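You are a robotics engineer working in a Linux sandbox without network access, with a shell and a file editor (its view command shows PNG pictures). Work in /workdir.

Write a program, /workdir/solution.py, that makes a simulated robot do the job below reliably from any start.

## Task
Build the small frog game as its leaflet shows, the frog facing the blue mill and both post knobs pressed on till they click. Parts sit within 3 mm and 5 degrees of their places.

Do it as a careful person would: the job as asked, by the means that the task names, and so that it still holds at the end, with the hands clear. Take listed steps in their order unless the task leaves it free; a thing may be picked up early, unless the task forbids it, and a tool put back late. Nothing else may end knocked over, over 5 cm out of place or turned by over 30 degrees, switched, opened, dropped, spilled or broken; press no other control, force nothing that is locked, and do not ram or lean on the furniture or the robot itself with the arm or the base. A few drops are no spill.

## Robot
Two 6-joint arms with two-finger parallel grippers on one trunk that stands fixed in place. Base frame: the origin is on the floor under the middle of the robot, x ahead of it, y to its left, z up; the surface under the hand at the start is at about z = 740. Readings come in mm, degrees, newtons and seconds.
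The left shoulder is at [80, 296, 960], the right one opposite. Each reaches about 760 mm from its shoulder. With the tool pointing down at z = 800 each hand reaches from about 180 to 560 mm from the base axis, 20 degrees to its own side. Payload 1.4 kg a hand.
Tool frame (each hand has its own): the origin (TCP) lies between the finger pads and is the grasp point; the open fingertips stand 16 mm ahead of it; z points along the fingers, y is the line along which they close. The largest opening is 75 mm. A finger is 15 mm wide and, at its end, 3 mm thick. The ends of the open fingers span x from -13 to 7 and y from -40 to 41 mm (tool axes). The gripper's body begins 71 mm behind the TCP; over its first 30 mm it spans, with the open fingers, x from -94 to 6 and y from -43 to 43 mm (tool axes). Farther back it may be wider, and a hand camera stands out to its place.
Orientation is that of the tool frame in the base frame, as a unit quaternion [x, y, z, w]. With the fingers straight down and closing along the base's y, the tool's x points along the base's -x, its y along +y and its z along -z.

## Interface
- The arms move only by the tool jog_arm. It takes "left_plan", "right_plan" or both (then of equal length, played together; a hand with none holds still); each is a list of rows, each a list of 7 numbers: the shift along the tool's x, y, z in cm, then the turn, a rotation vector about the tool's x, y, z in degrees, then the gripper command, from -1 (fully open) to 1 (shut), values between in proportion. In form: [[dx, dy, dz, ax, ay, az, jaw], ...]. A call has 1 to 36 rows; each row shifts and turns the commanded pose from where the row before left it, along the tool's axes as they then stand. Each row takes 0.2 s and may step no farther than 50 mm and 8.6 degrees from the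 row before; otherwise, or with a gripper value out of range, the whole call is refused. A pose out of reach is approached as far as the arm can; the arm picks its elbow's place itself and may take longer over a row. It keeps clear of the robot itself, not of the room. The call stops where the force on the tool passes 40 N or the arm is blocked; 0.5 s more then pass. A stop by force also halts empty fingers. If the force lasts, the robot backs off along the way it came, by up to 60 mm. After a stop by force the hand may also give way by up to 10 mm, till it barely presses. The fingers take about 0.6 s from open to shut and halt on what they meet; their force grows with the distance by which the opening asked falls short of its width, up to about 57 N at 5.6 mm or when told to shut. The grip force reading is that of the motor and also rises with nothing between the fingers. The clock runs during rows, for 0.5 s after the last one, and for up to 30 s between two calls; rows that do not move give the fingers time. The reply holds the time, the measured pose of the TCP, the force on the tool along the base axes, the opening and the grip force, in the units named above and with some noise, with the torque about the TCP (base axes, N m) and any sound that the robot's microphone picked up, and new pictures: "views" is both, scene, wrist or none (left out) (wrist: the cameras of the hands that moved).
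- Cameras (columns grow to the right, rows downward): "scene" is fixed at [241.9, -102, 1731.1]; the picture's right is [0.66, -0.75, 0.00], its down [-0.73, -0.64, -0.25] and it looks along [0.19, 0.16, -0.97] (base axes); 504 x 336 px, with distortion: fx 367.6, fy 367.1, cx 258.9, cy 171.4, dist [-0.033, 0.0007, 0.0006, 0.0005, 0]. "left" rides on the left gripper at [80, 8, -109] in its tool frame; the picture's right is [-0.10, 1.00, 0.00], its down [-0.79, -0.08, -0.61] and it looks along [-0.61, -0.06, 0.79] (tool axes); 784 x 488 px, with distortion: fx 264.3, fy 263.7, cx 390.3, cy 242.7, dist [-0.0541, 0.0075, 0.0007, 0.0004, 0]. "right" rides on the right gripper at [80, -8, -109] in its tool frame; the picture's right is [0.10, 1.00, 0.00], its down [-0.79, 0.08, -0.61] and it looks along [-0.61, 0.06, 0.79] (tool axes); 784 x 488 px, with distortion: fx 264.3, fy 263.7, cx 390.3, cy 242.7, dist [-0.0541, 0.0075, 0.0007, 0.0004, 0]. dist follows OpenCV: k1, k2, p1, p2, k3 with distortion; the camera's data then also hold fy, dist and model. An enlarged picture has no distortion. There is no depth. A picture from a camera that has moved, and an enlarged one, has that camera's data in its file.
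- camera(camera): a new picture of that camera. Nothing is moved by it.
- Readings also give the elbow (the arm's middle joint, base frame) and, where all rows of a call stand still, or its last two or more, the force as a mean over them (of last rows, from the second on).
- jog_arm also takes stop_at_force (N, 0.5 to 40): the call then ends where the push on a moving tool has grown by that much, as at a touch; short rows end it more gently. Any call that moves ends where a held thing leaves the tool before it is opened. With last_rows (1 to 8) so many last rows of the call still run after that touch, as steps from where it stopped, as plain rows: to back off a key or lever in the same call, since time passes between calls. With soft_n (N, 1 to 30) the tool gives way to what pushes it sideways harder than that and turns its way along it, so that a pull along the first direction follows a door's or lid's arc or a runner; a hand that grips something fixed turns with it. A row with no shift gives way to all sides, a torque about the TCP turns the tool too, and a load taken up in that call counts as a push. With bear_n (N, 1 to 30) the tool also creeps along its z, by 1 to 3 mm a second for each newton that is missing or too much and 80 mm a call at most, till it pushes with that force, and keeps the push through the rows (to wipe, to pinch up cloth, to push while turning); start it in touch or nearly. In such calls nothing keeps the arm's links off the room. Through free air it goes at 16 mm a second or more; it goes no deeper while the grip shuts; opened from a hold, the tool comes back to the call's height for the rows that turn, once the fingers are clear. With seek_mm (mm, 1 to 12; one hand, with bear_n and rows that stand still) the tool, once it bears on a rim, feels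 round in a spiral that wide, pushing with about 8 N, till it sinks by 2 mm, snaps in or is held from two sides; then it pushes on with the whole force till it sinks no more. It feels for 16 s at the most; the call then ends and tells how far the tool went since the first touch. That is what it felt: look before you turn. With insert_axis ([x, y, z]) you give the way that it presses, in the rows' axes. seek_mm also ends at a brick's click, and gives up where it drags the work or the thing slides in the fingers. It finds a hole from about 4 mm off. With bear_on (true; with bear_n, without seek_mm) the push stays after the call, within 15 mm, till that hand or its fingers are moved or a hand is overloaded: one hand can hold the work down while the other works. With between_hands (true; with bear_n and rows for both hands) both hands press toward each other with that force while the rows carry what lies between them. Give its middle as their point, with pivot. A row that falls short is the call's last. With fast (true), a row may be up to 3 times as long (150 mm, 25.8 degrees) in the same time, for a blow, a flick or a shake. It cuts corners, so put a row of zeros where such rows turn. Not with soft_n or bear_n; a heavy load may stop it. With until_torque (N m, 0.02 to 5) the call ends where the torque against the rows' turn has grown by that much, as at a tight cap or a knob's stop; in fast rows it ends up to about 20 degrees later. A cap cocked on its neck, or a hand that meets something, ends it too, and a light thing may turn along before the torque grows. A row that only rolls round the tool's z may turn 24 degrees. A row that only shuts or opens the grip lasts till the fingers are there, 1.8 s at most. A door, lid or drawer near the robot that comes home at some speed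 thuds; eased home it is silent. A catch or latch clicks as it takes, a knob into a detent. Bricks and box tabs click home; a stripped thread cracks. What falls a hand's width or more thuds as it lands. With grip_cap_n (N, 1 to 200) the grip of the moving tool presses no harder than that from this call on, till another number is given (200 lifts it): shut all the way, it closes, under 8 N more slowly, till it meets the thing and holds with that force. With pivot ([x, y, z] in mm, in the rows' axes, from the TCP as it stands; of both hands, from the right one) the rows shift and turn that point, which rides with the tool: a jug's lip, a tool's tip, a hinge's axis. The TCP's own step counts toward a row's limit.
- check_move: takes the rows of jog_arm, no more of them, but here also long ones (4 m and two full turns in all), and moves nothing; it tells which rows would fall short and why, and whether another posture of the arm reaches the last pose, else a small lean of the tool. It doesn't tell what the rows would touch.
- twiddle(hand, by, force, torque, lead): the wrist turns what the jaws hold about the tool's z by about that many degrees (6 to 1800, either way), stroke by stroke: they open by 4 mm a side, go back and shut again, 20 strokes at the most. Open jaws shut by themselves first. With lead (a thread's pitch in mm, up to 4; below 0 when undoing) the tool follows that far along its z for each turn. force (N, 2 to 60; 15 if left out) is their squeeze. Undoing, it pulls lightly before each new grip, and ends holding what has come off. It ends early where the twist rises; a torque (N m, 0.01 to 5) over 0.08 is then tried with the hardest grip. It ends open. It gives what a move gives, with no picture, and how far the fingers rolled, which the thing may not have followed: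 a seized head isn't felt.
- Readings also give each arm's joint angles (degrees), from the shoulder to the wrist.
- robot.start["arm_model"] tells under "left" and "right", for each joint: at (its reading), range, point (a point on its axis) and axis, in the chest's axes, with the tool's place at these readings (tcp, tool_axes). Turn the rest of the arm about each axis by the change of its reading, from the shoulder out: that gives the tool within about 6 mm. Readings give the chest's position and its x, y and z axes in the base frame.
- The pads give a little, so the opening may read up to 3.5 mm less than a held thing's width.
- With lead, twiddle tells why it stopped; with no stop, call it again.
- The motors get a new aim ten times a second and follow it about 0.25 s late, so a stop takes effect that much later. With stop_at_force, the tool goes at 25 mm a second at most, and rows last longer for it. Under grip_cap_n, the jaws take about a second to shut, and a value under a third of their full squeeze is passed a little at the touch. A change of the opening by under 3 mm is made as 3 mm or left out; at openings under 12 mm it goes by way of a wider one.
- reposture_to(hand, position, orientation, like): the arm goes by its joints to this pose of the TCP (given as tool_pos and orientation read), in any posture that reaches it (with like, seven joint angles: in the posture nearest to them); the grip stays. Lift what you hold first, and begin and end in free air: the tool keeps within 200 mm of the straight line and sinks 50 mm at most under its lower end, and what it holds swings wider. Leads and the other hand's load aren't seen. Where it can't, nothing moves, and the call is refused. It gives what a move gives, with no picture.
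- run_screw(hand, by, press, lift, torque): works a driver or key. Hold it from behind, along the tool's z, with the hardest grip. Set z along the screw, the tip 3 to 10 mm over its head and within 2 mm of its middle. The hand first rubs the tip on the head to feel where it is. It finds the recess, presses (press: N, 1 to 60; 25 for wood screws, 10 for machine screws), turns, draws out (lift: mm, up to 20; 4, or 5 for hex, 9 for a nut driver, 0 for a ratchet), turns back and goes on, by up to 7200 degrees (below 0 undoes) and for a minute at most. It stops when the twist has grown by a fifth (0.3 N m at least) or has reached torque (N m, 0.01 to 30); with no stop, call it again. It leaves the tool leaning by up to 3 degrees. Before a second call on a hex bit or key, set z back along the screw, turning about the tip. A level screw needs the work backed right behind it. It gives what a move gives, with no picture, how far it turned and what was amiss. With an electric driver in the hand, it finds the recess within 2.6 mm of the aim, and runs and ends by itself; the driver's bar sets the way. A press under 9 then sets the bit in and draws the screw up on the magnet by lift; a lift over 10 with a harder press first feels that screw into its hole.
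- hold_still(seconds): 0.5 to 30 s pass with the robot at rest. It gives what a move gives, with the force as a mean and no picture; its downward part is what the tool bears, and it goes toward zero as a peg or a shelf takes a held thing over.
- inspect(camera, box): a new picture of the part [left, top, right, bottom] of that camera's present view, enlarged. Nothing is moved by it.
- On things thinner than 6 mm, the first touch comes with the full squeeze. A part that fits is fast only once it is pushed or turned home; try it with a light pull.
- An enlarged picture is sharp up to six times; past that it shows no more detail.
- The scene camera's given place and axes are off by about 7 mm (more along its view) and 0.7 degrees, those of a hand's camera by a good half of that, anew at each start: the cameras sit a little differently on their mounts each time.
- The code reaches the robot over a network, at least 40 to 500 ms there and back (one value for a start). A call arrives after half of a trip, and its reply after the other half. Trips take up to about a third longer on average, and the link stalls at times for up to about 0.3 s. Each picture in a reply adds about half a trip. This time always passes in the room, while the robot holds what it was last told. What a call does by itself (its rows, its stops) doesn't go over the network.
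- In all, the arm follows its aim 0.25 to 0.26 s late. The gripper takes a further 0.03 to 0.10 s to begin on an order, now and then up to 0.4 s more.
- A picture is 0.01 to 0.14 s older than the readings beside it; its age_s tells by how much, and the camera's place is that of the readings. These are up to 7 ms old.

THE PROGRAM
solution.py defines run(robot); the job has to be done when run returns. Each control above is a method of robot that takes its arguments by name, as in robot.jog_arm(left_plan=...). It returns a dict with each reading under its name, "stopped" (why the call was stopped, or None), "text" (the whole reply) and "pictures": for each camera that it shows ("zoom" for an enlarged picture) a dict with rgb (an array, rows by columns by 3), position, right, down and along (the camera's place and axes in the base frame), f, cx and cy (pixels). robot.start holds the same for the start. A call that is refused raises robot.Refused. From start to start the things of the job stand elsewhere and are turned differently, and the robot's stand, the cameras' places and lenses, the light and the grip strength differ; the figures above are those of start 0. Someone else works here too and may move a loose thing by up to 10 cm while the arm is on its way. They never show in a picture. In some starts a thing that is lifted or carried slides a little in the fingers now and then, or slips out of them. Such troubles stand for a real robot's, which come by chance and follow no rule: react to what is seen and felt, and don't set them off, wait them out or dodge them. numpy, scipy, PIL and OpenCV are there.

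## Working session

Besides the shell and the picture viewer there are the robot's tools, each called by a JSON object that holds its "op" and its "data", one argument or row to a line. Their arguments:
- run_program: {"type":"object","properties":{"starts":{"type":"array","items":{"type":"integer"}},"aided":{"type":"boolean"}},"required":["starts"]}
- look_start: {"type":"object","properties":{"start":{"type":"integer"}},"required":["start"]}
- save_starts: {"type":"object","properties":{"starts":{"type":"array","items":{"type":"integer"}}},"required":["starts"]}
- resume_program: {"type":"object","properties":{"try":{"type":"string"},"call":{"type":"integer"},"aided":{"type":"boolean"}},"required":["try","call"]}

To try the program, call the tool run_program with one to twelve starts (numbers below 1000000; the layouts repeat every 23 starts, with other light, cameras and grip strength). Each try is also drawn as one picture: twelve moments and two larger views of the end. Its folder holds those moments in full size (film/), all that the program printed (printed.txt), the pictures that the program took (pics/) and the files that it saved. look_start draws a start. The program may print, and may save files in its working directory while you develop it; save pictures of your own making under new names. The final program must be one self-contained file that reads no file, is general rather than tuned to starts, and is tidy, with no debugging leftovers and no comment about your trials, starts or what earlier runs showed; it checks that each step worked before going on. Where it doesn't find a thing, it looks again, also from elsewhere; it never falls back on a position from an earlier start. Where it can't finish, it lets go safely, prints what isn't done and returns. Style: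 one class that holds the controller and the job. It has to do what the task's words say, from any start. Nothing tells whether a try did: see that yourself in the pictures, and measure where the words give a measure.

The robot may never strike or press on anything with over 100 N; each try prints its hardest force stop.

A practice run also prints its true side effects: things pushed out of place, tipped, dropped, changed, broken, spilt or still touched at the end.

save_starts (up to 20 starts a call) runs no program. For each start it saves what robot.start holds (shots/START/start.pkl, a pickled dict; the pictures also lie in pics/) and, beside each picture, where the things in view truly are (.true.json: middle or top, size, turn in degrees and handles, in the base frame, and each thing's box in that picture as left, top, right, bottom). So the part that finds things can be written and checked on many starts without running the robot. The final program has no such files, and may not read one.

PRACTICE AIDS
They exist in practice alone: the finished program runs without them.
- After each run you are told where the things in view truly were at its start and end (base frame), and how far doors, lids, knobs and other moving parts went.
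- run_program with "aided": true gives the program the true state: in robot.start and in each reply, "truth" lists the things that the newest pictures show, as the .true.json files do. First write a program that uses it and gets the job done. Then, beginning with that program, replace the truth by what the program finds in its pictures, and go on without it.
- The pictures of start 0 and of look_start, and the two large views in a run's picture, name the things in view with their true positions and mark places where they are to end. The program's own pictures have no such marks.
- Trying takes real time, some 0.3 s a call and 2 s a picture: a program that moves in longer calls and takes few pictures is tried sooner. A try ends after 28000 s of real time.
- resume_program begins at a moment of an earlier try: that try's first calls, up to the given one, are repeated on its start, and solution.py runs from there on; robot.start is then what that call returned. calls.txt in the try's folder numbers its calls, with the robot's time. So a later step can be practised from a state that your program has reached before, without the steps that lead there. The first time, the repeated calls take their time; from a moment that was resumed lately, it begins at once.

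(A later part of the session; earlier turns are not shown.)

```bash
cd /workdir && cat src/j_hands.py src/k_job.py
```

```text
    # ------------------------------------------------------------ taking and putting

    def approach(self, arm, goal):
        """Goes to where the goal can be looked at from a safe distance, and follows the base if it has been moved.

        Returns the view from there.
        """
        self.park(arm.other)
        inward = unit((SHOULDER[arm.name] - goal[:3, 3]) * (1, 1, 0))
        stands = self.joints(arm, np.array([pose(up * Z + back * inward) @ goal for up, back in (
            (70, 15), (70, 45), (45, 10), (45, 35), (70, 80), (25, 5), (25, 25), (10, 10))]))
        stands = stands[leeway(arm.name, stands) > 2]
        stands = stands[self.room_on(arm, stands) > 9] if len(stands) else stands
        self.travel(arm, stands[0] if len(stands) else self.joints(arm, goal))
        view, before = self.see(arm), self.base.pose
        if self.base_shows(view) > 60:
            self.base_in(view)
        if max(np.array(apart(before, self.base.pose)) / (8, 4)) > 1:
            raise Trouble("the base has been moved")
        return view

    def close_views(self, arm, thing):
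        """Views that show the part well from where the arm stands."""
        if thing.model.radius < 50:
            return [self.zoom(arm, carry(thing.pose, thing.model.middle), thing.model.radius + 12)]
        return [self.see(arm)]

    def confirm(self, thing, views, slack):
        """Refines the part's pose on the views. A part that is not there is taken off the map."""
        sights = [self.sight(view, thing) for view in views]
        starts = [thing.pose] + ([shifted_to_match(views[-1], thing.model, thing.pose, slack * views[-1].focal[0] / 150)] if slack > 6 else [])
        result = best_fit(thing.model, starts, sights, slack, STANDING, 800, True)
        print("confirm", thing.kind, round(result.share, 2), result.points, offset(thing.pose, result.pose))  # DEV
        if result.share < 0.22 and result.points > 30:
            self.lose(thing, "is not where it was")
        before, thing.pose = thing.pose, result.pose
        if max(np.array(apart(*(at @ pose(thing.model.middle) for at in (before, thing.pose)))) / (10, 10)) > 1:
            raise Trouble("the %s has been moved" % thing.kind)

    def pick(self, move):
        """Grips the part and lifts it free."""
        arm, thing, grip = move.arm, move.thing, move.grip
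        thing.pose = move.start
        self.park(arm.other)
        self.set_gap(arm, opening_for(grip.width))
        views = [self.approach(arm, thing.pose @ grip.pose @ BACK)]
        views = self.close_views(arm, thing) if thing.model.radius < 50 else views
        self.confirm(thing, views, 9)
        self.travel(arm, self.joints(arm, thing.pose @ grip.pose @ BACK))
        self.confirm(thing, views + self.close_views(arm, thing), 6)
        goal = thing.pose @ grip.pose
        self.home_in(arm, goal @ pose(-16 * Z), goal[:3, 2], [0 * Z], 2.0)
        for _ in range(3):
            if not self.glide(arm, [goal], 5):
                raise Trouble("the %s hand was stopped at the %s" % (arm.name, thing.kind))
            miss = apart(self.tool(arm), goal)[0]
            self.learn_bias(arm, self.joints(arm, goal), 0.6)
            if miss < 1.8:
                break
        at = inverse(self.tool(arm)) @ thing.pose
        self.set_gap(arm, 0)
        print("gripped", thing.kind, grip.width, arm.gap, round(miss, 1))  # DEV
        if arm.gap < 3 or grip.square and not -7 < arm.gap - grip.width < 10:
            self.set_gap(arm, opening_for(grip.width))
            self.glide(arm, [goal @ BACK])
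            self.lose(thing, "was not between the fingers as it should be")
        rise = self.rise(thing)
        arm.held, arm.grip, arm.width, thing.seat = thing, at, max(arm.gap + 2, grip.width * grip.square), None
        if not self.glide(arm, [raised(self.tool(arm), rise)]):
            raise Trouble("the %s does not come free" % thing.kind)
        squared = moved(np.eye(4), offset(np.eye(4), at @ grip.pose) * (1, 0, 1, 0, 1, 0)) @ inverse(grip.pose)
        arm.guesses = [squared, at]
        self.check_grip(arm)

    def check_grip(self, arm, views=None):
        """Measures how the part lies in the hand. If it is not as it was taken, it is looked for as if it had slid."""
        thing, model, tool = arm.held, arm.held.model, self.tool(arm)
        if arm.gap < min(arm.width - 8, 3.5):
            self.lose(thing, "has slipped out of the fingers")
        sights = [self.sight(view, thing) for view in views or self.close_views(arm, thing)]
        axes = block_diag(tool[:3, :3], tool[:3, :3])
        doubt = axes @ np.diag(np.array([2.5, 1.2, 2.5, 2.5, 4, 2.5]) ** -2) @ axes.T
        result = best_fit(model, tool @ np.array(arm.guesses), sights, 3, doubt, 900, True)
        if result.share < 0.6:
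            near = tool @ pose(2 * np.array([X, -X, Y, -Y])) @ arm.guesses[0]
            result = max(result, best_fit(model, near, sights, 3, doubt, 900, True), key=lambda result: result.score)
        if result.share < 0.4:
            slid = [tool @ pose((x, 0, z), turn(a * Y)) @ arm.grip for x, z, a in
                    ((0, 0, -28), (0, 0, -12), (0, 0, 0), (0, 0, 12), (0, 0, 28), (-7, 0, 0), (7, 0, 0), (0, 7, 0))]
            rough = fit(model, best_fit(model, slid, sights, 8, (8, 15), 400, True).pose, sights, 2, doubt, 900, True)
            print("  slid?", round(result.share, 2), round(rough.share, 2), offset(arm.grip, inverse(tool) @ rough.pose))  # DEV
            if rough.share > result.share + 0.15 and rough.score > 1.25 * result.score:
                result, arm.guesses = rough, [inverse(tool) @ rough.pose]
        print("  in hand", round(result.share, 2), result.points, offset(arm.grip @ pose(model.middle), inverse(tool) @ result.pose @ pose(model.middle)))  # DEV
        arm.grip, thing.pose = inverse(tool) @ result.pose, result.pose

    def lower(self, arm, goal, height, step=3.0):
        """Aims the held part at so many mm over its goal; tells how high over it it has come."""
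        self.glide(arm, [raised(goal, height) @ inverse(arm.grip)], step)
        return carry(arm.held.pose, arm.held.model.middle)[2] - carry(goal, arm.held.model.middle)[2]

    def let_go(self, arm):
        """Opens the fingers where the part stands and backs off from it."""
        thing, arm.held = arm.held, None
        self.set_gap(arm, opening_for(arm.width))
        self.glide(arm, [self.tool(arm) @ BACK])
        return thing

    def set_down(self, move):
        """Puts the held part on the table."""
        arm, goal = move.arm, move.goal
        self.approach(arm, raised(goal, 25) @ inverse(arm.grip))
        self.travel(arm, self.joints(arm, raised(goal, 25) @ inverse(arm.grip)))
        self.check_grip(arm)
        self.home_in(arm, raised(goal, 8) @ inverse(arm.grip), -Z, carry(arm.grip, arm.held.model.corners), 2.0)
        height = self.lower(arm, goal, 3)
        for aim in np.arange(0.5, -10, -2.5):
            before, height = height, self.lower(arm, goal, aim)
            print("down", aim, round(height, 1), arm.force)  # DEV
            if before - height < 1 and height < 4 and height > aim + 1.5:
                break
        thing = self.let_go(arm)
        self.confirm(thing, self.close_views(arm, thing), 7)
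        thing.pose = settled(thing.model, thing.pose)

    def sight_seat(self, arm, seat):
        """The base's pose as the camera has it from here, most exactly near the seat. Also measures the grip anew."""
        thing, wide = arm.held, self.see(arm)
        close = self.close_views(arm, thing) if thing.model.radius < 50 else []
        self.check_grip(arm, close or [wide])
        at = self.base_in(wide)
        if at is None:
            raise Trouble("the base is not in sight")
        return fit(self.base.model, at, [self.sight(view, self.base) for view in [wide] + close], 2, (3, 1), 1500, True).pose

    def seat(self, move):
        """Lines the held part up over its seat and lowers it into it."""
        arm, thing, model = move.arm, move.thing, move.thing.model

        def hover():
            return raised(base @ move.goal, model.lift + HOVER) @ inverse(arm.grip)

        base = self.base.pose
        self.approach(arm, raised(hover(), 3))
        self.check_grip(arm)
        base = self.base.pose
        self.travel(arm, self.joints(arm, raised(hover(), 3)))
        feet = model.corners[carry(move.goal, model.corners)[:, 2] < carry(move.goal, model.corners)[:, 2].min() + 14]
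        for attempt in range(4):
            for _ in range(3):
                base = self.sight_seat(arm, move.goal)
                misses = norm((carry(thing.pose, feet) - carry(base @ move.goal, feet))[:, :2]).max()
                print("hover", thing.kind, offset(base @ move.goal, thing.pose), round(misses, 2))  # DEV
                if misses < 0.9:
                    break
                self.home_in(arm, hover(), -Z, carry(arm.grip, feet), 0.7)
            goal = base @ move.goal
            height = self.lower(arm, goal, model.lift - 9, 2.0)
            print("entered", round(height, 1), offset(goal, thing.pose), arm.force)  # DEV
            if height < model.lift - 3:
                for aim in (-3, -8):
                    height = self.lower(arm, goal, aim, 4.0)
                    print("lowered", round(height, 1), offset(goal, thing.pose), arm.force)  # DEV
                    if height < 1.2:
                        break
                if thing.kind == "knob":
                    height = self.press(arm, goal)
                if height < 2:
                    self.relax(arm)
                    self.let_go(arm)
                    thing.pose, thing.seat = self.base.pose @ move.goal, move.seat
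                    return self.check_seat(arm, thing)
            self.glide(arm, [raised(hover(), 3)])
        raise Trouble("the %s does not go into its place" % thing.kind)

    def press(self, arm, goal):
        """Presses the held knob on till it clicks; tells how high over its seat it then is."""
        self.clicked = False
        for aim in range(-8, -40, -5):
            height = self.lower(arm, goal, aim)
            print("press", aim, round(height, 1), offset(goal, arm.held.pose), arm.force, self.reply["text"][-150:])  # DEV
            if self.clicked or arm.adrift:
                break
        return 0.0 if self.clicked else height

    def check_seat(self, arm, thing):
        """Makes sure by sight that the part sits in its place."""
        wide = self.see(arm)
        views = [wide] + (self.close_views(arm, thing) if thing.model.radius < 50 else [])
        base = self.base_in(wide)
        base = self.base.pose if base is None else base
        wanted = base @ inverse(self.base.pose) @ thing.pose
        result = fit(thing.model, wanted, [self.sight(view, thing) for view in views[-1:]], 4, (3, 4), 900, True)
        middle = pose(thing.model.middle)
        print("seated", thing.kind, round(result.share, 2), result.points, offset(wanted @ middle, result.pose @ middle))  # DEV

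    def pull_base(self, shift):
        """Hooks the shut fingertips into a round hole of the deck and draws the base by the shift."""
        hole = max((carry(self.base.pose, (x, y, DECK)) for x, y in ROUND_HOLES), key=lambda point: point @ shift)
        tools = pose(hole - 8 * Z, TURNS[TURNS[:, 2, 2] < -0.85]) @ pose(-15.5 * Z)
        options = []
        for arm in self.arms.values():
            costs = sum(ease(arm.name, arm.errors, pose(k * shift) @ tools, 40) for k in (0, 1)) + 8 * tools[:, 2, 2]
            good = np.flatnonzero(np.isfinite(costs))
            if len(good):
                rooms = np.minimum(*(self.room(hand_at(pose(k * shift + 18 * Z) @ tools[good], 0), world)
                                     for k, world in ((0, self.things), (1, self.others(self.base)))))
                options += [(cost, arm.name, k) for cost, k, room in zip(costs[good], good, rooms) if room > 7]
        if not options:
            raise Trouble("no hand can get hold of the base")
        _, hand, k = min(options)
        arm, hook = self.arms[hand], inverse(self.base.pose) @ tools[k]
        self.park(arm.other)
        self.set_gap(arm, 0)
        self.approach(arm, raised(self.base.pose @ hook, 30))
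        self.travel(arm, self.joints(arm, raised(self.base.pose @ hook, 30)))
        start = self.base_in(self.see(arm))
        if start is None:
            raise Trouble("the base is not in sight")
        self.home_in(arm, start @ hook, -Z, [0 * Z], 4)
        origin, length, way = self.tool(arm)[:3, 3], norm(shift) + 7, unit(shift)
        aim = length
        for _ in range(3):
            self.glide(arm, [pose(aim * way) @ start @ hook], 5)
            short = length - (self.tool(arm)[:3, 3] - origin) @ way
            print("pull", aim, short, arm.force)  # DEV
            if short < 3 or arm.adrift:
                break
            aim += short
        self.glide(arm, [pose(-5 * way) @ self.tool(arm), pose(50 * Z - 5 * way) @ self.tool(arm)])
        self.move_base(pose(shift) @ self.base.pose)
        self.base_in(self.see(arm))
    # ------------------------------------------------------------ the job

    def to_do(self):
        """The kinds of the parts that are not yet in their places, in the leaflet's order."""
        seated = [thing.kind for thing in self.things if thing.seat is not None]
        return [kind for k, kind in enumerate(ORDER) if ORDER[:k + 1].count(kind) > seated.count(kind)]

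    def put(self, thing, aside=False, coming=()):
        """Takes the held part to its seat, or else to the table."""
        move = self.plan(thing, aside, coming)
        if move is None:
            raise Trouble("there is nowhere to put the %s" % thing.kind)
        if move.seat is None:
            self.set_down(move)
        else:
            self.seat(move)

    def fetch(self, things, aside=False, coming=()):
        """Takes the easiest of these parts and puts it where it has to go next."""
        moves = [move for move in (self.plan(thing, aside, coming) for thing in things) if move]
        if not moves:
            raise Trouble("no hand can get at the %s" % things[0].kind)
        move = min(moves, key=lambda move: move.cost)
        self.pick(move)
        self.put(move.thing, aside, coming)

    def step(self):
        """Does the next thing that the job needs."""
        kind = self.to_do()[0]
        held = [arm.held for arm in self.arms.values() if arm.held]
        if held:
            self.put(held[0], held[0].kind != kind or self.setbacks > 1)
        elif self.missing():
            self.search(self.lost_at)
            if self.missing():
                raise Trouble("not found: " + ", ".join(self.missing()))
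        else:
            in_the_way = self.shut_in(kind) if self.setbacks < 3 else None
            self.fetch([in_the_way] if in_the_way else self.loose(kind), bool(in_the_way))

    def back_off(self):
        """Takes each hand that is close to something straight back or up, whichever gives it more room."""
        for arm in self.arms.values():
            tool = self.tool(arm)
            if self.room_on(arm, arm.joints[None])[0] < 8 or arm.adrift:
                goals = np.array([raised(tool, 25), raised(tool, 10)] + ([] if arm.held else [tool @ BACK, raised(tool @ BACK, 15)]))
                joints = self.joints(arm, goals)
                good = leeway(arm.name, joints) > -1
                if good.any():
                    halves = self.joints(arm, between(tool, goals[good], 0.4))
                    self.glide(arm, [goals[good][(self.room_on(arm, joints[good]) + 2 * self.room_on(arm, halves)).argmax()]])

    def build(self):
        """Builds the game, step by step; after a setback it tries again, in other ways."""
        self.take_stock(self.survey())
        for _ in range(70):
            left = len(self.to_do())
            if not left or self.setbacks > 7:
                break
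            try:
                if self.setbacks:
                    self.back_off()
                self.step()
            except (Trouble, self.robot.Refused) as trouble:
                print("Setback:", trouble)
                self.setbacks += 1
            if len(self.to_do()) < left:
                self.setbacks = 0
        for arm in self.arms.values():
            self.park(arm)
        print("Not done: " + ", ".join(self.to_do()) if self.to_do() else "The game is built.")
```

```bash
cd /workdir && cat src/i_plan.py src/c_kit.py
```

```text
    # ------------------------------------------------------------ planning

    def strain(self, arm, model, grips, at, lift, world, care=1.0):
        """What each grip costs with the part at that pose, for the arm's posture and for want of room.

        Of the poses that look the same the best is taken; these are returned too. care scales the least margins.
        """
        tools = (at @ model.same)[:, None] @ grips.pose
        costs = ease(arm.name, arm.errors, tools, lift, 2.5 * care)
        for width in np.unique(grips.width):
            rooms, wide = np.where(np.isfinite(costs) & (grips.width == width), 99.0, -99.0), opening_for(width)
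            for rise, back, gap in ((0, 0, wide), (0, 0, width), (0, 0.5, wide), (0, 1, wide), (min(lift / 2, 16), 0, width), (lift, 0, width)):
                good = rooms > 2 * care - 0.5
                if good.any():
                    balls = hand_at(raised(tools[good], rise) @ pose(back * BACK[:3, 3]), gap)
                    rooms[good] = np.minimum(rooms[good], self.room(balls, world, 7))
            good = rooms > 2 * care - 0.5
            if good.any():
                between_arms = room_between({arm.name: joints_for(arm.name, tools[good]), arm.other.name: PARKED[arm.other.name]})
                rooms[good] = np.minimum(rooms[good], np.nan_to_num(between_arms, nan=99) - 10)
            costs += np.where(grips.width != width, 0, np.where(rooms > 2 * care - 0.5, 3 * ramp(rooms, 6.5, 1.5) ** 2, np.inf))
        return costs.min(0), at @ model.same[costs.argmin(0)]

    def takes(self, thing, world):
        """The grips worth trying on the part, what taking it with each costs each arm, and the part's poses that go with them."""
        def judged(grips):
            costs, poses = zip(*(self.strain(arm, thing.model, grips, thing.pose, self.rise(thing), world) for arm in self.arms.values()))
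            whim = self.random.uniform(0, min(self.setbacks, 3), (len(grips.cost), 2))
            return Record(**vars(grips), take=np.stack(costs, 1) + grips.cost[:, None] + whim, start=np.stack(poses, 1))

        grips = judged(grips_of(thing.kind))
        if grips.take.min() > 3 and thing.model.radius < 50:
            askew = judged(grips_of(thing.kind, True))
            askew.take += 1
            grips = joined(grips, rows_of(askew, np.unique(np.argsort(askew.take, 0)[:20])))
        return grips

    def built_up_to(self, kind):
        """Stand-ins for the parts that will be on the base before this kind."""
        return [Record(model=KIT[earlier], pose=self.base.pose @ seat)
                for earlier in set(ORDER[:ORDER.index(kind)]) for seat in KIT[earlier].seats]

    def free_seats(self, kind):
        return [k for k in range(len(KIT[kind].seats)) if not any(t.kind == kind and t.seat == k for t in self.things)]

    def resting_places(self, thing, world, count=260):
        """Poses in which the part could be put on the bare table, with what each costs."""
        model, grid = thing.model, table_grid(4.0)
        inland = ndimage.distance_transform_edt(self.bare) * 4
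        rests = [(spin(rest), cost) for rest, cost in model.rests if cost < 5]
        cells = np.argwhere(inland > 12)
        poses, costs = [], []
        for cell in cells[self.random.integers(len(cells), size=12 * count)] if len(cells) else []:
            rest, cost = rests[self.random.integers(len(rests))]
            at = spin(self.random.uniform(0, 360) * Z) @ rest @ pose(-model.middle)
            poses.append(pose(grid[tuple(cell)] - carry(at, model.corners)[:, 2].min() * Z) @ at)
            costs.append(cost)
        poses = np.reshape(poses, (-1, 4, 4))
        points = carry(poses, model.skin[::len(model.skin) // 80 + 1])
        cells = np.clip((points[..., :2] - grid[0, 0, :2]) / 4, 0, np.array(inland.shape) - 1).astype(int)
        rooms = np.full(len(poses), 40.0)
        for other in world:
            rooms = np.minimum(rooms, distance_to(other.model, carry(inverse(other.pose), points)).min(-1))
        good = np.flatnonzero((rooms > 14) & (inland[cells[..., 0], cells[..., 1]].min(-1) > 4))[:count]
        return poses[good], np.array(costs)[good] + 1.5 * ramp(rooms[good], 40, 14)

    def plan(self, thing, aside=False, coming=()):
        """The first move of the cheapest way to take the part to a seat, directly or by way of the table; None if there is none.

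        With aside, the part is put on the table in any case, clear of what is coming. A part in a hand starts from there.
        """
        model, arms, seats = thing.model, list(self.arms.values()), self.free_seats(thing.kind)
        later = self.others(thing) + self.built_up_to(thing.kind) + list(coming)
        base = next((other.pose for other in coming if other.model is self.base.model), self.base.pose)
        holder = next((arm for arm in arms if arm.held is thing), None)
        if holder:
            grips = joined(grips_of(thing.kind), Record(pose=[inverse(holder.grip)], width=[holder.width], depth=[0], cost=[0], square=[True]))
            grips.take, grips.start = np.full((len(grips.cost), 2), np.inf), np.zeros((len(grips.cost), 2, 4, 4))
            grips.take[-1, arms.index(holder)] = 0
        else:
            grips = self.takes(thing, self.others(thing))
        take = grips.take.T

        def strains(at, lift, world):
            found = [self.strain(arm, model, grips, at, lift, world) for arm in arms]
            if holder:
                costs, poses = found[arms.index(holder)]
                costs[-1:], poses[-1:] = self.strain(holder, model, rows_of(grips, [-1]), at, lift, world, 0.2)
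            return [np.array(column) for column in zip(*found)]

        def move(a, g, cost, goal, seat):
            return Record(thing=thing, arm=arms[a], grip=rows_of(grips, g), start=grips.start[g, a], cost=cost, goal=goal, seat=seat)

        at_base = [other for other in later if other is not self.base or base is self.base.pose]
        seat_costs, seat_poses = map(np.array, zip(*(strains(base @ model.seats[k], model.lift + HOVER + 3, at_base) for k in seats)))
        put = np.where(grips.square, seat_costs.min(0), np.inf)
        a, g = np.unravel_index((take + put).argmin(), take.shape)
        k = seat_costs[:, a, g].argmin()
        best = None if aside or np.isinf((take + put)[a, g]) else move(a, g, (take + put)[a, g], inverse(base) @ seat_poses[k, a, g], seats[k])
        if best and best.cost < REGRIP or np.isinf(take.min()) or np.isinf(put.min()) and not (holder or aside):
            return best
        places, place_costs = self.resting_places(thing, later)
        lowest = hand_balls(40)[ConvexHull(hand_balls(40)[:, :3]).vertices]
        holds = np.full((len(places),) + take.shape, np.inf)
        for same in model.same[::len(model.same) // 9 + 1]:
            tools = (places @ same)[:, None] @ grips.pose
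            high = (tools[..., 2, :3] @ lowest[:, :3].T - lowest[:, 3]).min(-1) + tools[..., 2, 3] > TABLE
            for a, arm in enumerate(arms):
                holds[:, a][high] = np.minimum(holds[:, a][high], ease(arm.name, arm.errors, tools[high], 30) + 0.3)
        checked, again = {}, np.where(grips.square & (grips.depth > 0), grips.cost, np.inf)
        for _ in range(min(40, len(places))):
            stops = holds + (REGRIP + place_costs)[:, None, None] / 2
            left = (stops + again + put).min((1, 2))
            for _ in range(2):
                left = (stops + again + np.minimum(put, (stops + left[:, None, None]).min(0))).min((1, 2))
            totals = take + stops + np.minimum(left, 50 if holder or aside else np.inf)[:, None, None]
            i, a, g = np.unravel_index(totals.argmin(), totals.shape)
            if totals[i, a, g] >= (best.cost if best else np.inf):
                break
            if i in checked:
                return move(a, g, totals[i, a, g], checked[i][a, g], None)
            holds[i], checked[i] = strains(places[i], 30, later)
        return best

    def rise(self, thing):
        """How far the part has to be lifted to come free."""
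        over_base = (np.abs(carry(inverse(self.base.pose) @ thing.pose, thing.model.middle)[:2]) < self.base.model.high[:2]).all()
        return max(30, thing.model.lift + 12 if over_base else 0)

    def shut_in(self, kind):
        """A later part that would be hard to get at once this kind is on the base, or None."""
        coming = [Record(model=KIT[kind], pose=self.base.pose @ seat) for seat in KIT[kind].seats]
        for thing in self.things:
            if thing.kind in ORDER and thing.kind != kind and thing.seat is None and norm(thing.pose[:2, 3] - self.base.pose[:2, 3]) < 260:
                before, after = (self.takes(thing, self.others(thing) + more).take.min() for more in ([], coming))
                if after > before + 1.5:
                    return thing
        return None
# ---------------------------------------------------------------- the kit
# A model stands on z = 0. The base's x runs along its width and its tall posts are at +y.

TABLE, DECK, RAIL = 740.0, 44.0, 134.0
HALF_TURN = [np.eye(4), spin(180 * Z)]
PEG_HOLES = [(0, 5, 15.2), (0, 75, 11.2)] + [(x, y, 9.2) for x in (-17, 17) for y in (-98, -53)]
ROUND_HOLES = ((0, -50), (-58, 30), (58, 30))
SLOTS = [pose((0, y, 10)) for y in (-38, 0, 38)]


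def peg(x, half, top):
    return convex([(x + a * w, b * w, z) for a in (-1, 1) for b in (-1, 1)
                   for w, z in ((half - 1.9, 0), (half, 2), (half, top))], YELLOW)


def slot_wall(middle, side, gap, width, top):
    """Section of one wall of a slot in the base, with its lead-in at the top."""
    return [(middle + side * a, z) for a, z in
            ((gap, DECK), (gap + width, DECK), (gap + width, top), (gap + 2, top), (gap, top - 3))]


def base_shape():
    pieces = [block((-110, 110), (-95, 95), (30, DECK), GREEN, 0.2), block((-110, 110), (-87, 95), (0, 30), RED, 0.5),
              block((-102, 102), (-95, -87), (0, 14), RED, 0.5)]
    rims = [rim(square(0, 30, 15.1), DECK, GREEN)] + [rim(ring(15.1, 24) + hole, DECK, GREEN) for hole in ROUND_HOLES]
    for s in (-1, 1):
        pieces += [block((s * 88, s * 110), (-95, -73), (DECK, DECK + 30), RED, 0.8),
                   block((s * 88, s * 110), (73, 95), (DECK, RAIL), RED, 0.8),
                   lathe([(4, RAIL), (4, 154), (1.5, 157)], 2, (s * 99, 84), WOOD, 16)]
        for t in (-1, 1):
            pieces += [prism(slot_wall(s * 99, t, 4.5, 5, DECK + 30), 1, (-73, -65), RED),
                       prism(slot_wall(s * 99, t, 4.5, 5, DECK + 30), 1, (65, 73), RED),
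                       prism(slot_wall(84, t, 4.5, 5, DECK + 86), 0, (s * 80, s * 88), RED),
                       prism(slot_wall(-50, t, 3, 5, DECK + 29), 0, (s * 19, s * 23), YELLOW)]
        rims += [rim(square(s * x, -50, 9.1), DECK, GREEN) for x in (41, 75)]
    return shape(pieces, rims)


def frog_shape():
    body = lathe([(14, 11.5), (20, 17), (21.3, 24), (20.7, 31), (17.7, 36.5), (11, 40.6), (3, 42.5)], 2, (0, 0.2), YELLOW, 24)
    pieces = [peg(0, 7, 16), convex(body.points * (1, 1.05, 1), YELLOW),
              block((-15.9, 15.9), (-32.9, -9), (20.3, 24.6), YELLOW, 1.4),
              block((-15.9, 15.9), (0, 25.9), (-2.6, 2.6), YELLOW, 1.4, pose((0, -32, 44.9), turn(-19 * X))),
              block((-12.9, 12.9), (-23.7, -12), (25.2, 38.2), PLAIN, 1.5)]
    for s in (-1, 1):
        pieces += [oval((s * 19, 8, 19.1), (6.5, 14.9, 9.2), YELLOW), oval((s * 16, -20, 15.1), (4.9, 7.9, 4), YELLOW),
                   oval((s * 10, -16, 46.7), (5.3, 5.3, 5.3), YELLOW)]
    return shape(pieces, spacing=3)


def mill_shape():
    return shape([lathe([(2.2, -27), (2.5, -26.7), (2.5, 26.7), (2.2, 27)], 0, (0, 12.7), PLAIN, 12)]
                 + [block((-17.5, 17.5), (-17, 17), (-1, 1), BLUE, 0.2, pose(12.7 * Z, turn(a * X))) for a in (45, -45)], spacing=3)


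def bridge_shape():
    return shape([block((-23, 23), (-6, 6), (31.5, 40), YELLOW, 2)] + [peg(x, 4, 11.4) for x in (-17, 17)]
                 + [block((x - 6, x + 6), (-6, 6), (11.4, 31.5), YELLOW, 0.6) for x in (-17, 17)], spacing=3)


def sun_shape():
    return shape([peg(0, 5, 11.4), block((-9, 9), (-6, 6), (11.4, 15.5), YELLOW, 0.8),
                  lathe([(18.7, -5.1), (20, -3.9), (20, 3.9), (18.7, 5.1)], 1, (0, 32.9), YELLOW, 24)], spacing=3)


def knob_shape():
    return shape([lathe([(10.7, 0), (10.7, 12)], 2, (0, 0), CREAM, 24),
                  lathe([(10.5, 12), (11.5, 15.6), (8.2, 23.1), (2, 26)], 2, (0, 0), CREAM, 24)], spacing=3)


def rail_shape():
    return shape([block((-112, 112), (-12, 12), (0, 13), GREEN, 0.2)],
                 [rim(outline, 13, GREEN) for outline in (square(0, 0, 11), ring(4.6, 16) + (99, 0), ring(4.6, 16) - (99, 0))], 5)


def board_holder_shape():
    return shape([block((-75, 75), (-52.5, 52.5), (0, 10), WOOD, 0.8)]
                 + [block((x - 7.7, x + 7.7), (y + s * 5, y + s * 11.5), (10, 28), WOOD, 0.5)
                    for x in (-45.3, 45.3) for y in (-38, 0, 38) for s in (-1, 1)])


def peg_holder_shape():
    return shape([block((-30, 30), (-115, 95), (0, 24), WOOD, 0.2), block((-30, 30), (95, 115), (0, 11), WOOD, 0.2)],
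                 [rim(square(*hole), 24, WOOD) for hole in PEG_HOLES])


def described(model, colour, same=(np.eye(4),), **more):
    """The model with its main colour, the turns that leave it looking the same, and what else is known of it."""
    vars(model).update(colour_of=colour, same=np.array(same), **more)
    return model


# slices: level cuts, each (colour, z), by which it is searched for.
# seats: the part's poses on the base. lift: how far above its seat it first meets the base.
# pinches: where it may be gripped, each (middle, closing axis, width, what that grip costs).
# rests: turns from upright in which it may be put on the table, each with a cost.
UPRIGHT = 0 * Z
KIT = {
    "base": described(base_shape(), GREEN, slices=((GREEN, DECK - 3), (RED, DECK + 15), (RED, DECK + 65))),
    "board holder": described(board_holder_shape(), WOOD, HALF_TURN),
    "peg holder": described(peg_holder_shape(), WOOD, slices=((DARK, 24),), holes=np.array(PEG_HOLES)[:, :2]),
    "frog": described(
        frog_shape(), YELLOW, seats=[pose((0, 30, DECK - 11))], lift=11, rests=[(UPRIGHT, 1)],
        pinches=[((0, -15, 37), X, 38.5, 0), ((0, -4, 38), X, 38.5, 0.4), ((0, 8, 20), X, 51.2, 1)]),
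    "mill": described(
        mill_shape(), BLUE, [half @ pose(12.7 * Z) @ spin(a * X) @ pose(-12.7 * Z) for half in HALF_TURN for a in (0, 90, 180, 270)],
        seats=[pose((0, -50, DECK + 22.5 - 12.7))], lift=9, rests=[(UPRIGHT, 0)],
        pinches=[((0, 0, 12.7), X, 54, 0), ((0, 0, 24), Y, 25.4, 0.8)]),
    "bridge": described(
        bridge_shape(), YELLOW, HALF_TURN, seats=[pose((x, -50, DECK - 11.4)) for x in (58, -58)], lift=11.4,
        rests=[(UPRIGHT, 2), (90 * X, 0), (180 * X, 0.7), (90 * Y, 1.5)],
        pinches=[((0, 0, 35), Y, 12, 0), ((16, 0, 30), Y, 12, 0.3), ((0, 0, 30), X, 46, 0.2), ((0, 3, 30), X, 46, 0.5)]),
    "side board": described(
        shape([prism([(-72, 0), (72, 0), (72, 70), (42, 70), (-72, 30)], 1, (-4, 4), RED, 0.2)], spacing=5), RED,
        seats=[pose((x, 0, DECK), turn(90 * Z)) for x in (99, -99)], lift=30, rests=[(UPRIGHT, 1)],
        pinches=[((x, 0, min(45 + 0.35 * x, 58)), Y, 8, abs(x - 10) / 60) for x in (-45, -25, -5, 15, 35, 55)]),
    "back board": described(
        shape([block((-87, 87), (-4, 4), (0, 89), CREAM, 0.5)], spacing=5), CREAM, HALF_TURN,
        seats=[pose((0, 84, DECK))], lift=90, rests=[(UPRIGHT, 1.5)],
        pinches=[((x, 0, 78), Y, 8, abs(x) / 60) for x in (0, 25, 45, 60, 72)]),
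    "rail": described(
        rail_shape(), GREEN, HALF_TURN, slices=((GREEN, 10),), seats=[pose((0, 84, RAIL))], lift=23, rests=[(UPRIGHT, 0)],
        pinches=[((x, 0, 8), Y, 24, abs(x) / 45) for x in (0, 25, 50, 75)]),
    "knob": described(
        knob_shape(), CREAM, [spin(a * Z) for a in range(0, 360, 15)], seats=[pose((x, 84, RAIL + 13)) for x in (99, -99)], lift=10,
        rests=[(UPRIGHT, 0), (90 * X, 9)], pinches=[((0, 0, 14), X, 23, 0)]),
    "sun": described(
        sun_shape(), YELLOW, HALF_TURN, seats=[pose((0, 84, RAIL + 13 - 11.4))], lift=11.4, rests=[(UPRIGHT, 2), (92 * X, 0.3)],
        pinches=[((0, 0, 37), Y, 10.2, 0)] + [((0, 0, 32.9), turn(a * Y) @ X, 40, 0.3 + abs(a) / 50) for a in range(0, 46, 15)]),
}
BOARDS = described(shape([convex(carry(slot, piece.points), piece.colour, piece.fillet) for slot, kind in
                          zip(SLOTS, ("side board", "side board", "back board")) for piece in KIT[kind].pieces]),
                   RED, slices=((RED, 36), (RED, 60), (CREAM, 92)))
ORDER = ("frog", "mill", "bridge", "bridge", "side board", "side board", "back board", "rail", "knob", "knob", "sun")


# ---------------------------------------------------------------- the gripper, in the tool's frame

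WIDEST = 75.1
BACK = pose((0, 0, -28))        # from a grip to where the hand starts its approach
FINGER = ((15.5, (-5, 5.5), (0, 2.3)), (-12, (-26, 6.5), (0, 7)), (-52, (-70, 6.5), (4, 23.5)), (-68, (-94, 6.5), (5, 24)))


def fingers(gap, sections=FINGER):
    return [piece for s in (-1, 1) for piece in loft([(z, xs, s * (gap / 2 + np.array(ys))) for z, xs, ys in sections], DARK)]


@functools.lru_cache(None)
def gripper(gap):
    """What the gripper hides from its camera."""
    return shape(fingers(gap) + [block((-100, 14), (-62, 62), (-66, -170), DARK)])


@functools.lru_cache(None)
def hand_balls(gap):
    """Points on the fingers and balls round the rest of the hand, as rows of x, y, z and radius."""
    near, far = skin_of(fingers(gap, FINGER[:2]), 4.5), skin_of(fingers(gap, FINGER[1:]), 9)
    body = [(x, y, -85, 18) for x in np.linspace(-80, -8, 5) for y in np.linspace(-30, 30, 4)]
    body += [(-44, 0, z, 36) for z in (-115, -140)] + [(-44, 0, -175, 50)]
    body += [(x, 0, -122, 12) for x in (0, 20, 40, 60)] + [(84, y, -113, 15) for y in (-7, 7)]
    return np.vstack([np.c_[near, np.zeros(len(near))], np.c_[far, np.ones(len(far))], body])


def hand_at(tools, gap, load=None):
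    """The balls of the hand, and the points of its load, at these tool poses."""
    balls = hand_balls(round(gap))
    if load is not None:
        balls = np.vstack([balls, np.c_[load, np.zeros(len(load))]])
    points = carry(tools, balls[:, :3])
    return np.concatenate([points, np.broadcast_to(balls[:, 3:], points.shape[:-1] + (1,))], -1)


def opening_for(width):
    return min(width + 15, WIDEST)


def hand_clears(model, tools, gap):
    """The room between the hand and the model at each tool pose, given in the model's frame."""
    balls = hand_at(tools, gap)
    return (distance_to(model, balls[..., :3]) - balls[..., 3]).min(-1)


def joined(*tables):
    """Tables of equal columns, one after the other."""
    return Record(**{key: np.concatenate([vars(table)[key] for table in tables]) for key in vars(tables[0])})


def rows_of(table, which):
    return Record(**{key: column[which] for key, column in vars(table).items()})


@functools.lru_cache(None)
def grips_of(kind, askew=False):
    """The grips of a part: tool poses in its frame, of those that look the same one each, with widths and costs.

    Grips that are askew do not meet the part's faces squarely; they serve to fetch it from a tight place.
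    """
    model, tables = KIT[kind], []
    twists = [(a, 0, b) for a in (-26, -13, 0, 13, 26) for b in (-36, -24, -12, 0, 12, 24, 36) if a or b] if askew else [0 * Z]
    for middle, axis, width, cost in model.pinches:
        poses, costs = [], []
        for angle, flip, (depth, more) in itertools.product(range(0, 360, 8), (1, -1), ((12.5, 0.9), (9, 0.3), (4, 0))):
            along = turn(angle * axis) @ unit(np.cross(axis, np.cross(axis, Z)))
            tool = pose(middle - depth * along, np.c_[np.cross(flip * axis, along), flip * axis, along])
            if not poses or np.abs((model.same @ tool)[:, None] - poses).max((2, 3)).min() > 0.01:
                if hand_clears(model, tool, width + 3) > 0.3:
                    poses.append(tool)
                    costs.append((cost + more, depth))
        costs, depths = np.transpose(costs)
        for twist in twists:
            about = pose(depths[:, None] * Z)
            tools = poses @ about @ spin(twist) @ inverse(about)
            wide = min(width + norm(twist) // 12 * 6, WIDEST - 9)
            good = np.minimum(hand_clears(model, tools, opening_for(wide)), hand_clears(model, tools @ BACK, opening_for(wide))) > 3
            tables.append(rows_of(Record(pose=tools, width=np.full(len(tools), wide), depth=depths, cost=costs + norm(twist) / 12,
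                                         square=np.full(len(tools), not askew)), good))
    return joined(*tables)
```

```bash
cd /workdir && cat src/h_map.py src/d_vision.py
```

```text
    # ------------------------------------------------------------ the map of the table

    def loose(self, kind):
        return [thing for thing in self.things if thing.kind == kind and thing.seat is None]

    def missing(self):
        """The kinds of the parts that are not on the map, each as often as it is lacking."""
        return [kind for k, kind in enumerate(ORDER) if ORDER[:k + 1].count(kind) > sum(t.kind == kind for t in self.things)]

    def lose(self, thing, how):
        """Takes a part off the map, to be looked for round its last place."""
        self.things, self.lost_at = self.others(thing), thing.pose[:3, 3]
        for arm in self.arms.values():
            arm.held = None if arm.held is thing else arm.held
        raise Trouble("the %s %s" % (thing.kind, how))

    def find_standing(self, model, views):
        """The pose in which the views show a large thing standing on the table, or None."""
        sights = [self.sight(view) for view in views]
        starts = standing_poses(model, views, [(self.base.model, self.base.pose)], 3)
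        best = max((fit(model, start, sights, 10, count=300) for start in starts), key=lambda result: result.share * result.score)
        return levelled(best.pose) if best.share > 0.28 else None

    def find_boards(self, views):
        """Finds the boards' holder and what stands in each of its slots."""
        holder = self.find_standing(BOARDS, views)
        if holder is not None:
            boards = [self.add(kind, holder @ slot) for slot, kind in zip(SLOTS, ("side board", "side board", "back board"))]
            self.add("board holder", holder)
            for board in boards:
                sights = [self.sight(view, board) for view in views]
                results = [fit(board.model, board.pose @ half, sights, 4, (2, 1), 300) for half in HALF_TURN]
                board.pose = max(results, key=lambda result: result.score).pose

    def spots_of(self, kinds, views):
        """Where the views show the colours of these parts, on the table or on the base: the likeliest places first."""
        def over_base(points):
            return (np.abs(carry(inverse(self.base.pose), points)[..., :2]) < self.base.model.high[:2]).all(-1)

        spots = []
        for colour in sorted({KIT[kind].colour_of for kind in kinds}):
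            covers = [(t.model, t.pose) for t in self.things if t.model.colour_of == colour or t.model.high[2] > 60]
            alike = [(shape([p]), t.pose) for t in self.things for p in t.model.pieces if p.colour == colour or t is self.base and p.colour == WOOD]
            found = colour_spots(views, colour, covers, 0, lambda points: ~over_base(points))
            found += [(point, 0.6 * strength) for point, strength in colour_spots(views, colour, alike, DECK, over_base)]
            found = [(point, strength * ramp(min(norm(point - at) for at in SHOULDER.values()), 760, 660)
                      * ramp(norm(point - self.base.pose[:3, 3]), 620, 380)) for point, strength in found]
            found.sort(key=lambda spot: -spot[1])
            wanted = sum(KIT[kind].colour_of == colour for kind in kinds)
            spots += [Record(colour=colour, point=point, rank=k - wanted, views=[]) for k, (point, strength) in enumerate(found) if strength > 0.12]
        return spots

    def find_parts(self, views):
        """Looks closely at the spots where the views may show the missing parts, and maps those that it recognises."""
        spots = self.spots_of(self.missing(), views)
        for ranks in (range(-9, 0), range(0, 2), range(2, 5)):
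            sizes = {KIT[kind].colour_of: max(44, 1.1 * KIT[kind].radius) for kind in sorted(self.missing(), key=lambda kind: KIT[kind].radius)}
            batch = [spot for spot in spots if spot.rank in ranks and spot.colour in sizes]
            if not batch:
                continue
            for arm, quality in self.tour(np.array([spot.point for spot in batch]), 2):
                for spot in itertools.compress(batch, quality > 0.15):
                    spot.views.append(self.zoom(arm, spot.point, sizes[spot.colour] + 4))
            results = []
            for spot in batch:
                sights = [self.sight(view) for view in spot.views[-3:]]
                covers = [(t.model, t.pose) for t in self.things if t.model.colour_of == spot.colour]
                blobs = [blob for blob in (blob_at(sight, spot.colour, spot.point, sizes[spot.colour], covers) for sight in sights) if blob.mask.any()]
                kinds = [kind for kind in dict.fromkeys(ORDER) if KIT[kind].colour_of == spot.colour and KIT[kind].radius < sizes[spot.colour]]
                if blobs:
                    results.append(max(((recognise(KIT[kind], spot.point, blobs, sights, self.things), kind) for kind in kinds), key=lambda pair: pair[0].merit))
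            for result, kind in sorted(results, key=lambda pair: -pair[0].merit):
                middle = carry(result.pose, KIT[kind].middle)
                print("spot", kind, round(result.merit, 2), middle.round())  # DEV
                if kind in self.missing() and result.merit > 0.22 and all(
                        norm(middle - carry(t.pose, t.model.middle)) > 15 for t in self.things if t.kind == kind):
                    self.add(kind, settled(KIT[kind], result.pose))

    def take_stock(self, views):
        """Maps the holders and all parts, and the bare table between them."""
        self.find_boards(views)
        for kind in ("rail", "peg holder"):
            at = self.find_standing(KIT[kind], views)
            if at is not None:
                self.add(kind, at)
        self.find_parts(views)
        self.bare = bare_table(views, self.things)

    def search(self, near):
        """Looks anew for the missing parts: round the point, then all over the table."""
        grid = table_grid(45).reshape(-1, 3)
        grid = grid[(grid[:, 0] > 180) & (grid[:, 0] < 700) & (np.abs(grid[:, 1]) < 450)]
        for points, most in ((grid[norm(grid[:, :2] - near[:2]) < 150], 4), (grid, 9)):
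            views = [self.see(arm) for arm, _ in self.tour(points, 3, most=most)]
            self.check_map(views)
            self.find_parts(views)
            if not self.missing():
                return

    def check_map(self, views):
        """Follows the base and the holders if they have been moved, and forgets the parts that are no longer in their places."""
        if not any(self.base_in(view) is not None for view in sorted(views, key=self.base_shows, reverse=True)[:3]):
            return
        for thing in list(self.things):
            sights = [self.sight(view, thing) for view in views]
            if thing is self.base or thing.seat is not None or thing.kind == "board holder" or any(arm.held is thing for arm in self.arms.values()):
                continue
            result = fit(thing.model, thing.pose, sights, 5, (3, 3), 300)
            if result.points > 60 and result.share < 0.2:
                self.things = self.others(thing)
                at = self.find_standing(thing.model, views) if hasattr(thing.model, "slices") else None
                if at is not None:
                    self.add(thing.kind, at)

    def base_shows(self, view):
        """How many points of the base's outline the view should show."""
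        return len(visible_outline(view, self.base.model, inverse(view.camera) @ self.base.pose, view.hand, 200).points)

    def base_in(self, view):
        """The base's pose as this view has it, or None. The map follows it if it has been moved."""
        at = self.find_base(view)
        if at is not None and max(np.array(apart(self.base.pose, levelled(at))) / (3, 1.2)) > 1:
            print("base moved", offset(self.base.pose, at))  # DEV
            self.move_base(levelled(at))
        return at

# ---------------------------------------------------------------- pictures

WOBBLE = 2.0        # mm by which views from different postures disagree
ROUGH = 0.2         # mm by which a model's edges may be off


def project(view, points):
    """Pixels of points that are given in the camera's frame."""
    xy = points[..., :2] / np.maximum(points[..., 2:], 1.0)
    if view.dist is not None:
        k1, k2, p1, p2 = view.dist[:4]
        x, y = xy[..., :1], xy[..., 1:]
        r2 = np.minimum(x * x + y * y, 5)
        xy = xy * (1 + k1 * r2 + k2 * r2 * r2) + np.concatenate(
            [2 * p1 * x * y + p2 * (r2 + 2 * x * x), p1 * (r2 + 2 * y * y) + 2 * p2 * x * y], -1)
    return xy * view.focal + view.centre


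def rays_of(view, pixels):
    """Directions, in the camera's frame, that the pixels look along."""
    pixels = np.asarray(pixels, float)
    rays = np.concatenate([(pixels - view.centre) / view.focal, np.ones_like(pixels[..., :1])], -1)
    for _ in range(8):
        rays[..., :2] += (pixels - project(view, rays)) / view.focal
    return unit(rays)


def within(view, pixels, margin=0):
    return ((pixels >= margin) & (pixels <= view.size - 1 - margin)).all(-1)


def sample(image, pixels):
    """The image's values at an array (n, m, 2) of pixels."""
    return cv2.remap(image, pixels.astype(np.float32), None, cv2.INTER_LINEAR, borderMode=cv2.BORDER_REPLICATE)


def ramp(value, low, high):
    return np.clip((value - low) / (high - low), 0, 1)


def likeness(rgb):
    """How well each colour of the kit fits each of these values, from 0 to 1, along a new last axis."""
    r, g, b = np.moveaxis(np.log(rgb + 5), -1, 0)
    warm, cold, light = r - g, b - g, rgb.max(-1)
    return np.stack([
        ramp(warm, -0.04, -0.16) * ramp(cold, 0.08, -0.04),
        ramp(warm, 0.42, 0.58) * ramp(cold, -0.58, -0.42),
        ramp(cold, -0.56, -0.78) * ramp(warm, 0.7, 0.52) * ramp(warm - 0.5 * cold, 0.05, 0.25),
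        ramp(cold, 0.12, 0.25) * ramp(warm, -0.04, -0.15),
        ramp(warm, 0.16, 0.11) * ramp(warm, -0.08, -0.03) * ramp(cold, -0.5, -0.38) * ramp(cold, -0.03, -0.1) * ramp(light, 35, 65),
        ramp(warm, 0.1, 0.17) * ramp(warm, 0.5, 0.4) * ramp(cold, -0.72, -0.6) * ramp(cold, -0.12, -0.24),
        ramp(cold, -0.22, -0.12) * ramp(cold, 0.25, 0.15) * ramp(np.abs(warm), 0.2, 0.1) * ramp(light, 130, 90),
        np.full_like(warm, 0.5)], -1)


def make_view(picture, balance=np.ones(3)):
    """The picture with its colours balanced. What is too bright to have a colour is taken for cream."""
    rgb = picture["rgb"].astype(np.float32) * np.float32(balance)
    glare = (ramp(picture["rgb"].max(-1), 235.0, 252.0) * ramp(picture["rgb"].min(-1), 170.0, 200.0))[..., None]
    rgb = np.float32(rgb + glare * (rgb[..., 1:2] * (1.03, 1.0, 0.82) - rgb))
    axes = np.c_[picture["right"], picture["down"], picture["along"]]
    return Record(rgb=cv2.GaussianBlur(rgb, (0, 0), 0.6), size=np.array(rgb.shape[1::-1]), dist=picture.get("dist"),
                  focal=np.array([picture["f"], picture.get("fy", picture["f"])]),
                  centre=np.array([picture["cx"], picture["cy"]]),
                  camera=pose(picture["position"], Rotation.from_matrix(axes).as_matrix()))


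def visible_outline(view, model, at, others, count):
    """About so many outline points of the model, which lies at that pose in the camera's frame."""
    eye = inverse(at)[:3, 3]
    pixel = max(norm(eye - model.middle) - model.radius / 2, 40) / view.focal[0]
    line = outline(model, eye, max(2 * pixel, 16 * model.radius / count))
    line.points, line.across = carry(at, line.points), line.across @ at[:3, :3].T
    keep = (line.points[:, 2] > 25) & within(view, project(view, line.points), 3)
    for other, other_at in others:
        back = inverse(other_at)
        keep[keep] = ~hidden(other, back[:3, 3], carry(back, line.points[keep]))
    return Record(**{key: value[keep] for key, value in vars(line).items()})


def find_edges(view, line, reach, inward):
    """For each outline point, the three best edges of the picture across it, within reach pixels.

    inward is what an edge counts that has the model's colour on both sides.
    """
    pixels = project(view, line.points)
    along = project(view, line.points + 0.05 * unit(np.cross(line.points, line.across))) - pixels
    normals = unit(along[:, ::-1] * (1, -1))
    normals *= np.sign((normals * (project(view, line.points + 0.05 * line.across) - pixels)).sum(1))[:, None]
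    stride = max(0.5, reach / 16)
    side = int(np.ceil(2.0 / stride))
    steps = np.arange(-int(reach / stride) - side - 1, int(reach / stride) + side + 2) * stride
    track = pixels[:, None] + steps[None, :, None] * normals[:, None]
    profile = sum(sample(view.rgb, track + k * unit(along)[:, None]) for k in (-1, 0, 1)) / 3
    slope = ndimage.gaussian_filter1d(profile, max(0.7, 0.6 / stride), axis=1, order=1, mode="nearest")
    slope = np.sqrt((slope ** 2).sum(2) + 2 * slope.var(2) * 3)[:, side:-side]
    inner, outer = profile[:, :-2 * side], profile[:, 2 * side:]
    contrast = np.log(outer + 12) - np.log(inner + 12)
    strength = np.sqrt((contrast ** 2).mean(2) + 3 * contrast.var(2))
    rows = np.arange(len(pixels))
    like_in, like_out = likeness(inner)[rows, :, line.colour], likeness(outer)[rows, :, line.colour]
    kind = line.kind[:, None]
    fits = np.where(kind == 1, like_in * (1 - (1 - inward) * like_out), np.where(
        kind == 2, like_in * (contrast.mean(2) < 0), inward * np.minimum(like_in, like_out)))
    weight = (strength ** 2 / (strength ** 2 + 0.12 ** 2) * (0.1 * inward + fits))[:, 1:-1]
    before, here, after = slope[:, :-2], slope[:, 1:-1], slope[:, 2:]
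    weight *= (here > before) & (here >= after) & (here > 0.25 * ndimage.maximum_filter1d(here, 2 * side + 1, axis=1))
    places = steps[side + 1:-side - 1] + stride * np.clip(0.5 * (after - before) / (2 * here - before - after + 1e-6), -0.5, 0.5)
    best = np.argsort(-weight, 1)[:, :3]
    return Record(pixels=pixels, normals=normals, places=np.take_along_axis(places, best, 1),
                  weights=np.take_along_axis(weight, best, 1))


def match_edges(view, points, edges, origin, swell, spread):
    """Misses (pixels), weights and the misses' slopes with respect to a shift and turn about the origin."""
    pixels = project(view, points)
    misses = edges.places - (((pixels - edges.pixels) * edges.normals).sum(1) + swell)[:, None]
    weights = edges.weights / (1 + (misses / spread) ** 2) ** 2
    pick = np.arange(len(points)), weights.argmax(1)
    slopes = np.stack([((project(view, points + 0.01 * axis) - pixels) * edges.normals).sum(1) * 100 for axis in (X, Y, Z)], 1)
    return misses[pick], weights[pick], np.c_[slopes, np.radians(np.cross(points - origin, slopes))]


def fit(model, start, sights, slack, doubt=(30.0, 20.0), count=500, by_last=False):
    """Refines the model's pose on the edges in the sights, each (view, camera's pose, other models and poses).

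    slack is how far (mm) the start may be off; doubt is how firmly it is kept (mm and degrees, or a
    6 x 6 information matrix). The model may be a little too stout or slim, and each of several cameras a little
    out of place; by_last takes the last one's place for exact. The result tells how well the outline matched.
    """
    size = 7 + 3 * len(sights)
    exact = [(by_last or len(sights) == 1) and norm(camera[:3, 3] - sights[-1][1][:3, 3]) < 0.5 for _, camera, _ in sights]
    prior = np.diag(np.r_[np.ones(6), ROUGH, np.repeat(np.where(exact, 1e-3, WOBBLE), 3)] ** -2.0)
    prior[:6, :6] = np.diag(np.repeat(doubt, 3) ** -2.0) if np.ndim(doubt) == 1 else doubt
    middle = pose(model.middle)
    at, swell, nudges = start @ middle, 0.0, np.zeros((len(sights), 3))
    finest = min(norm(at[:3, 3] - camera[:3, 3]) / view.focal[0] for view, camera, _ in sights)
    rounds = [slack * 0.45 ** k for k in range(8) if slack * 0.45 ** k > 3 * finest] + [3 * finest]
    for reach in rounds:
        found = []
        for k, (view, camera, others) in enumerate(sights):
            back = inverse(camera)
            here = back @ pose(nudges[k]) @ at
            line = visible_outline(view, model, here @ inverse(middle), [(m, back @ p) for m, p in others],
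                                   count if reach == rounds[-1] else count // 2)
            if len(line.points) > 3:
                scale = view.focal[0] / norm(here[:3, 3])
                edges = find_edges(view, line, max(3.0, reach * scale), 0.4 - 0.35 * ramp(reach, 1.0, 3.0))
                found.append((k, view, back, carry(inverse(here), line.points), edges, scale, line.kind > 0))
        if not found:
            return Record(pose=start, score=0.0, share=0.0, points=0)
        for narrow in (0.6, 0.45, 0.3, 0.22):
            information, pull, matched, total = np.zeros((size, size)), np.zeros(size), 0.0, 0
            for k, view, back, points, edges, scale, contour in found:
                here, spread = back @ pose(nudges[k]) @ at, max(3.0, reach * scale) * narrow
                misses, weights, slopes = match_edges(view, carry(here, points), edges, here[:3, 3], swell * scale * contour, spread)
                slopes = (slopes.reshape(-1, 2, 3) @ back[:3, :3]).reshape(-1, 6)
                slopes = np.c_[slopes, scale * contour, np.kron(np.eye(len(sights))[k], slopes[:, :3])]
                trust = weights / (spread ** 2 + (ROUGH * scale) ** 2) * min(0.5, 40 / len(points))
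                information += slopes.T @ (slopes * trust[:, None])
                pull += slopes.T @ (misses * trust)
                matched += np.minimum(2.5 * weights, 1)[contour].sum()
                total += contour.sum()
            step = np.linalg.solve(information + prior, pull + prior @ np.r_[offset(at, start @ middle), -swell, -nudges.ravel()])
            at, swell, nudges = moved(at, step[:6]), swell + step[6], nudges + step[7:].reshape(-1, 3)
    return Record(pose=at @ inverse(middle), score=matched, share=matched / max(total, 1), points=total)


def best_fit(model, starts, *how):
    """The fit, from one of the starts, that matches the most edges."""
    return max((fit(model, start, *how) for start in starts), key=lambda result: result.score)
```

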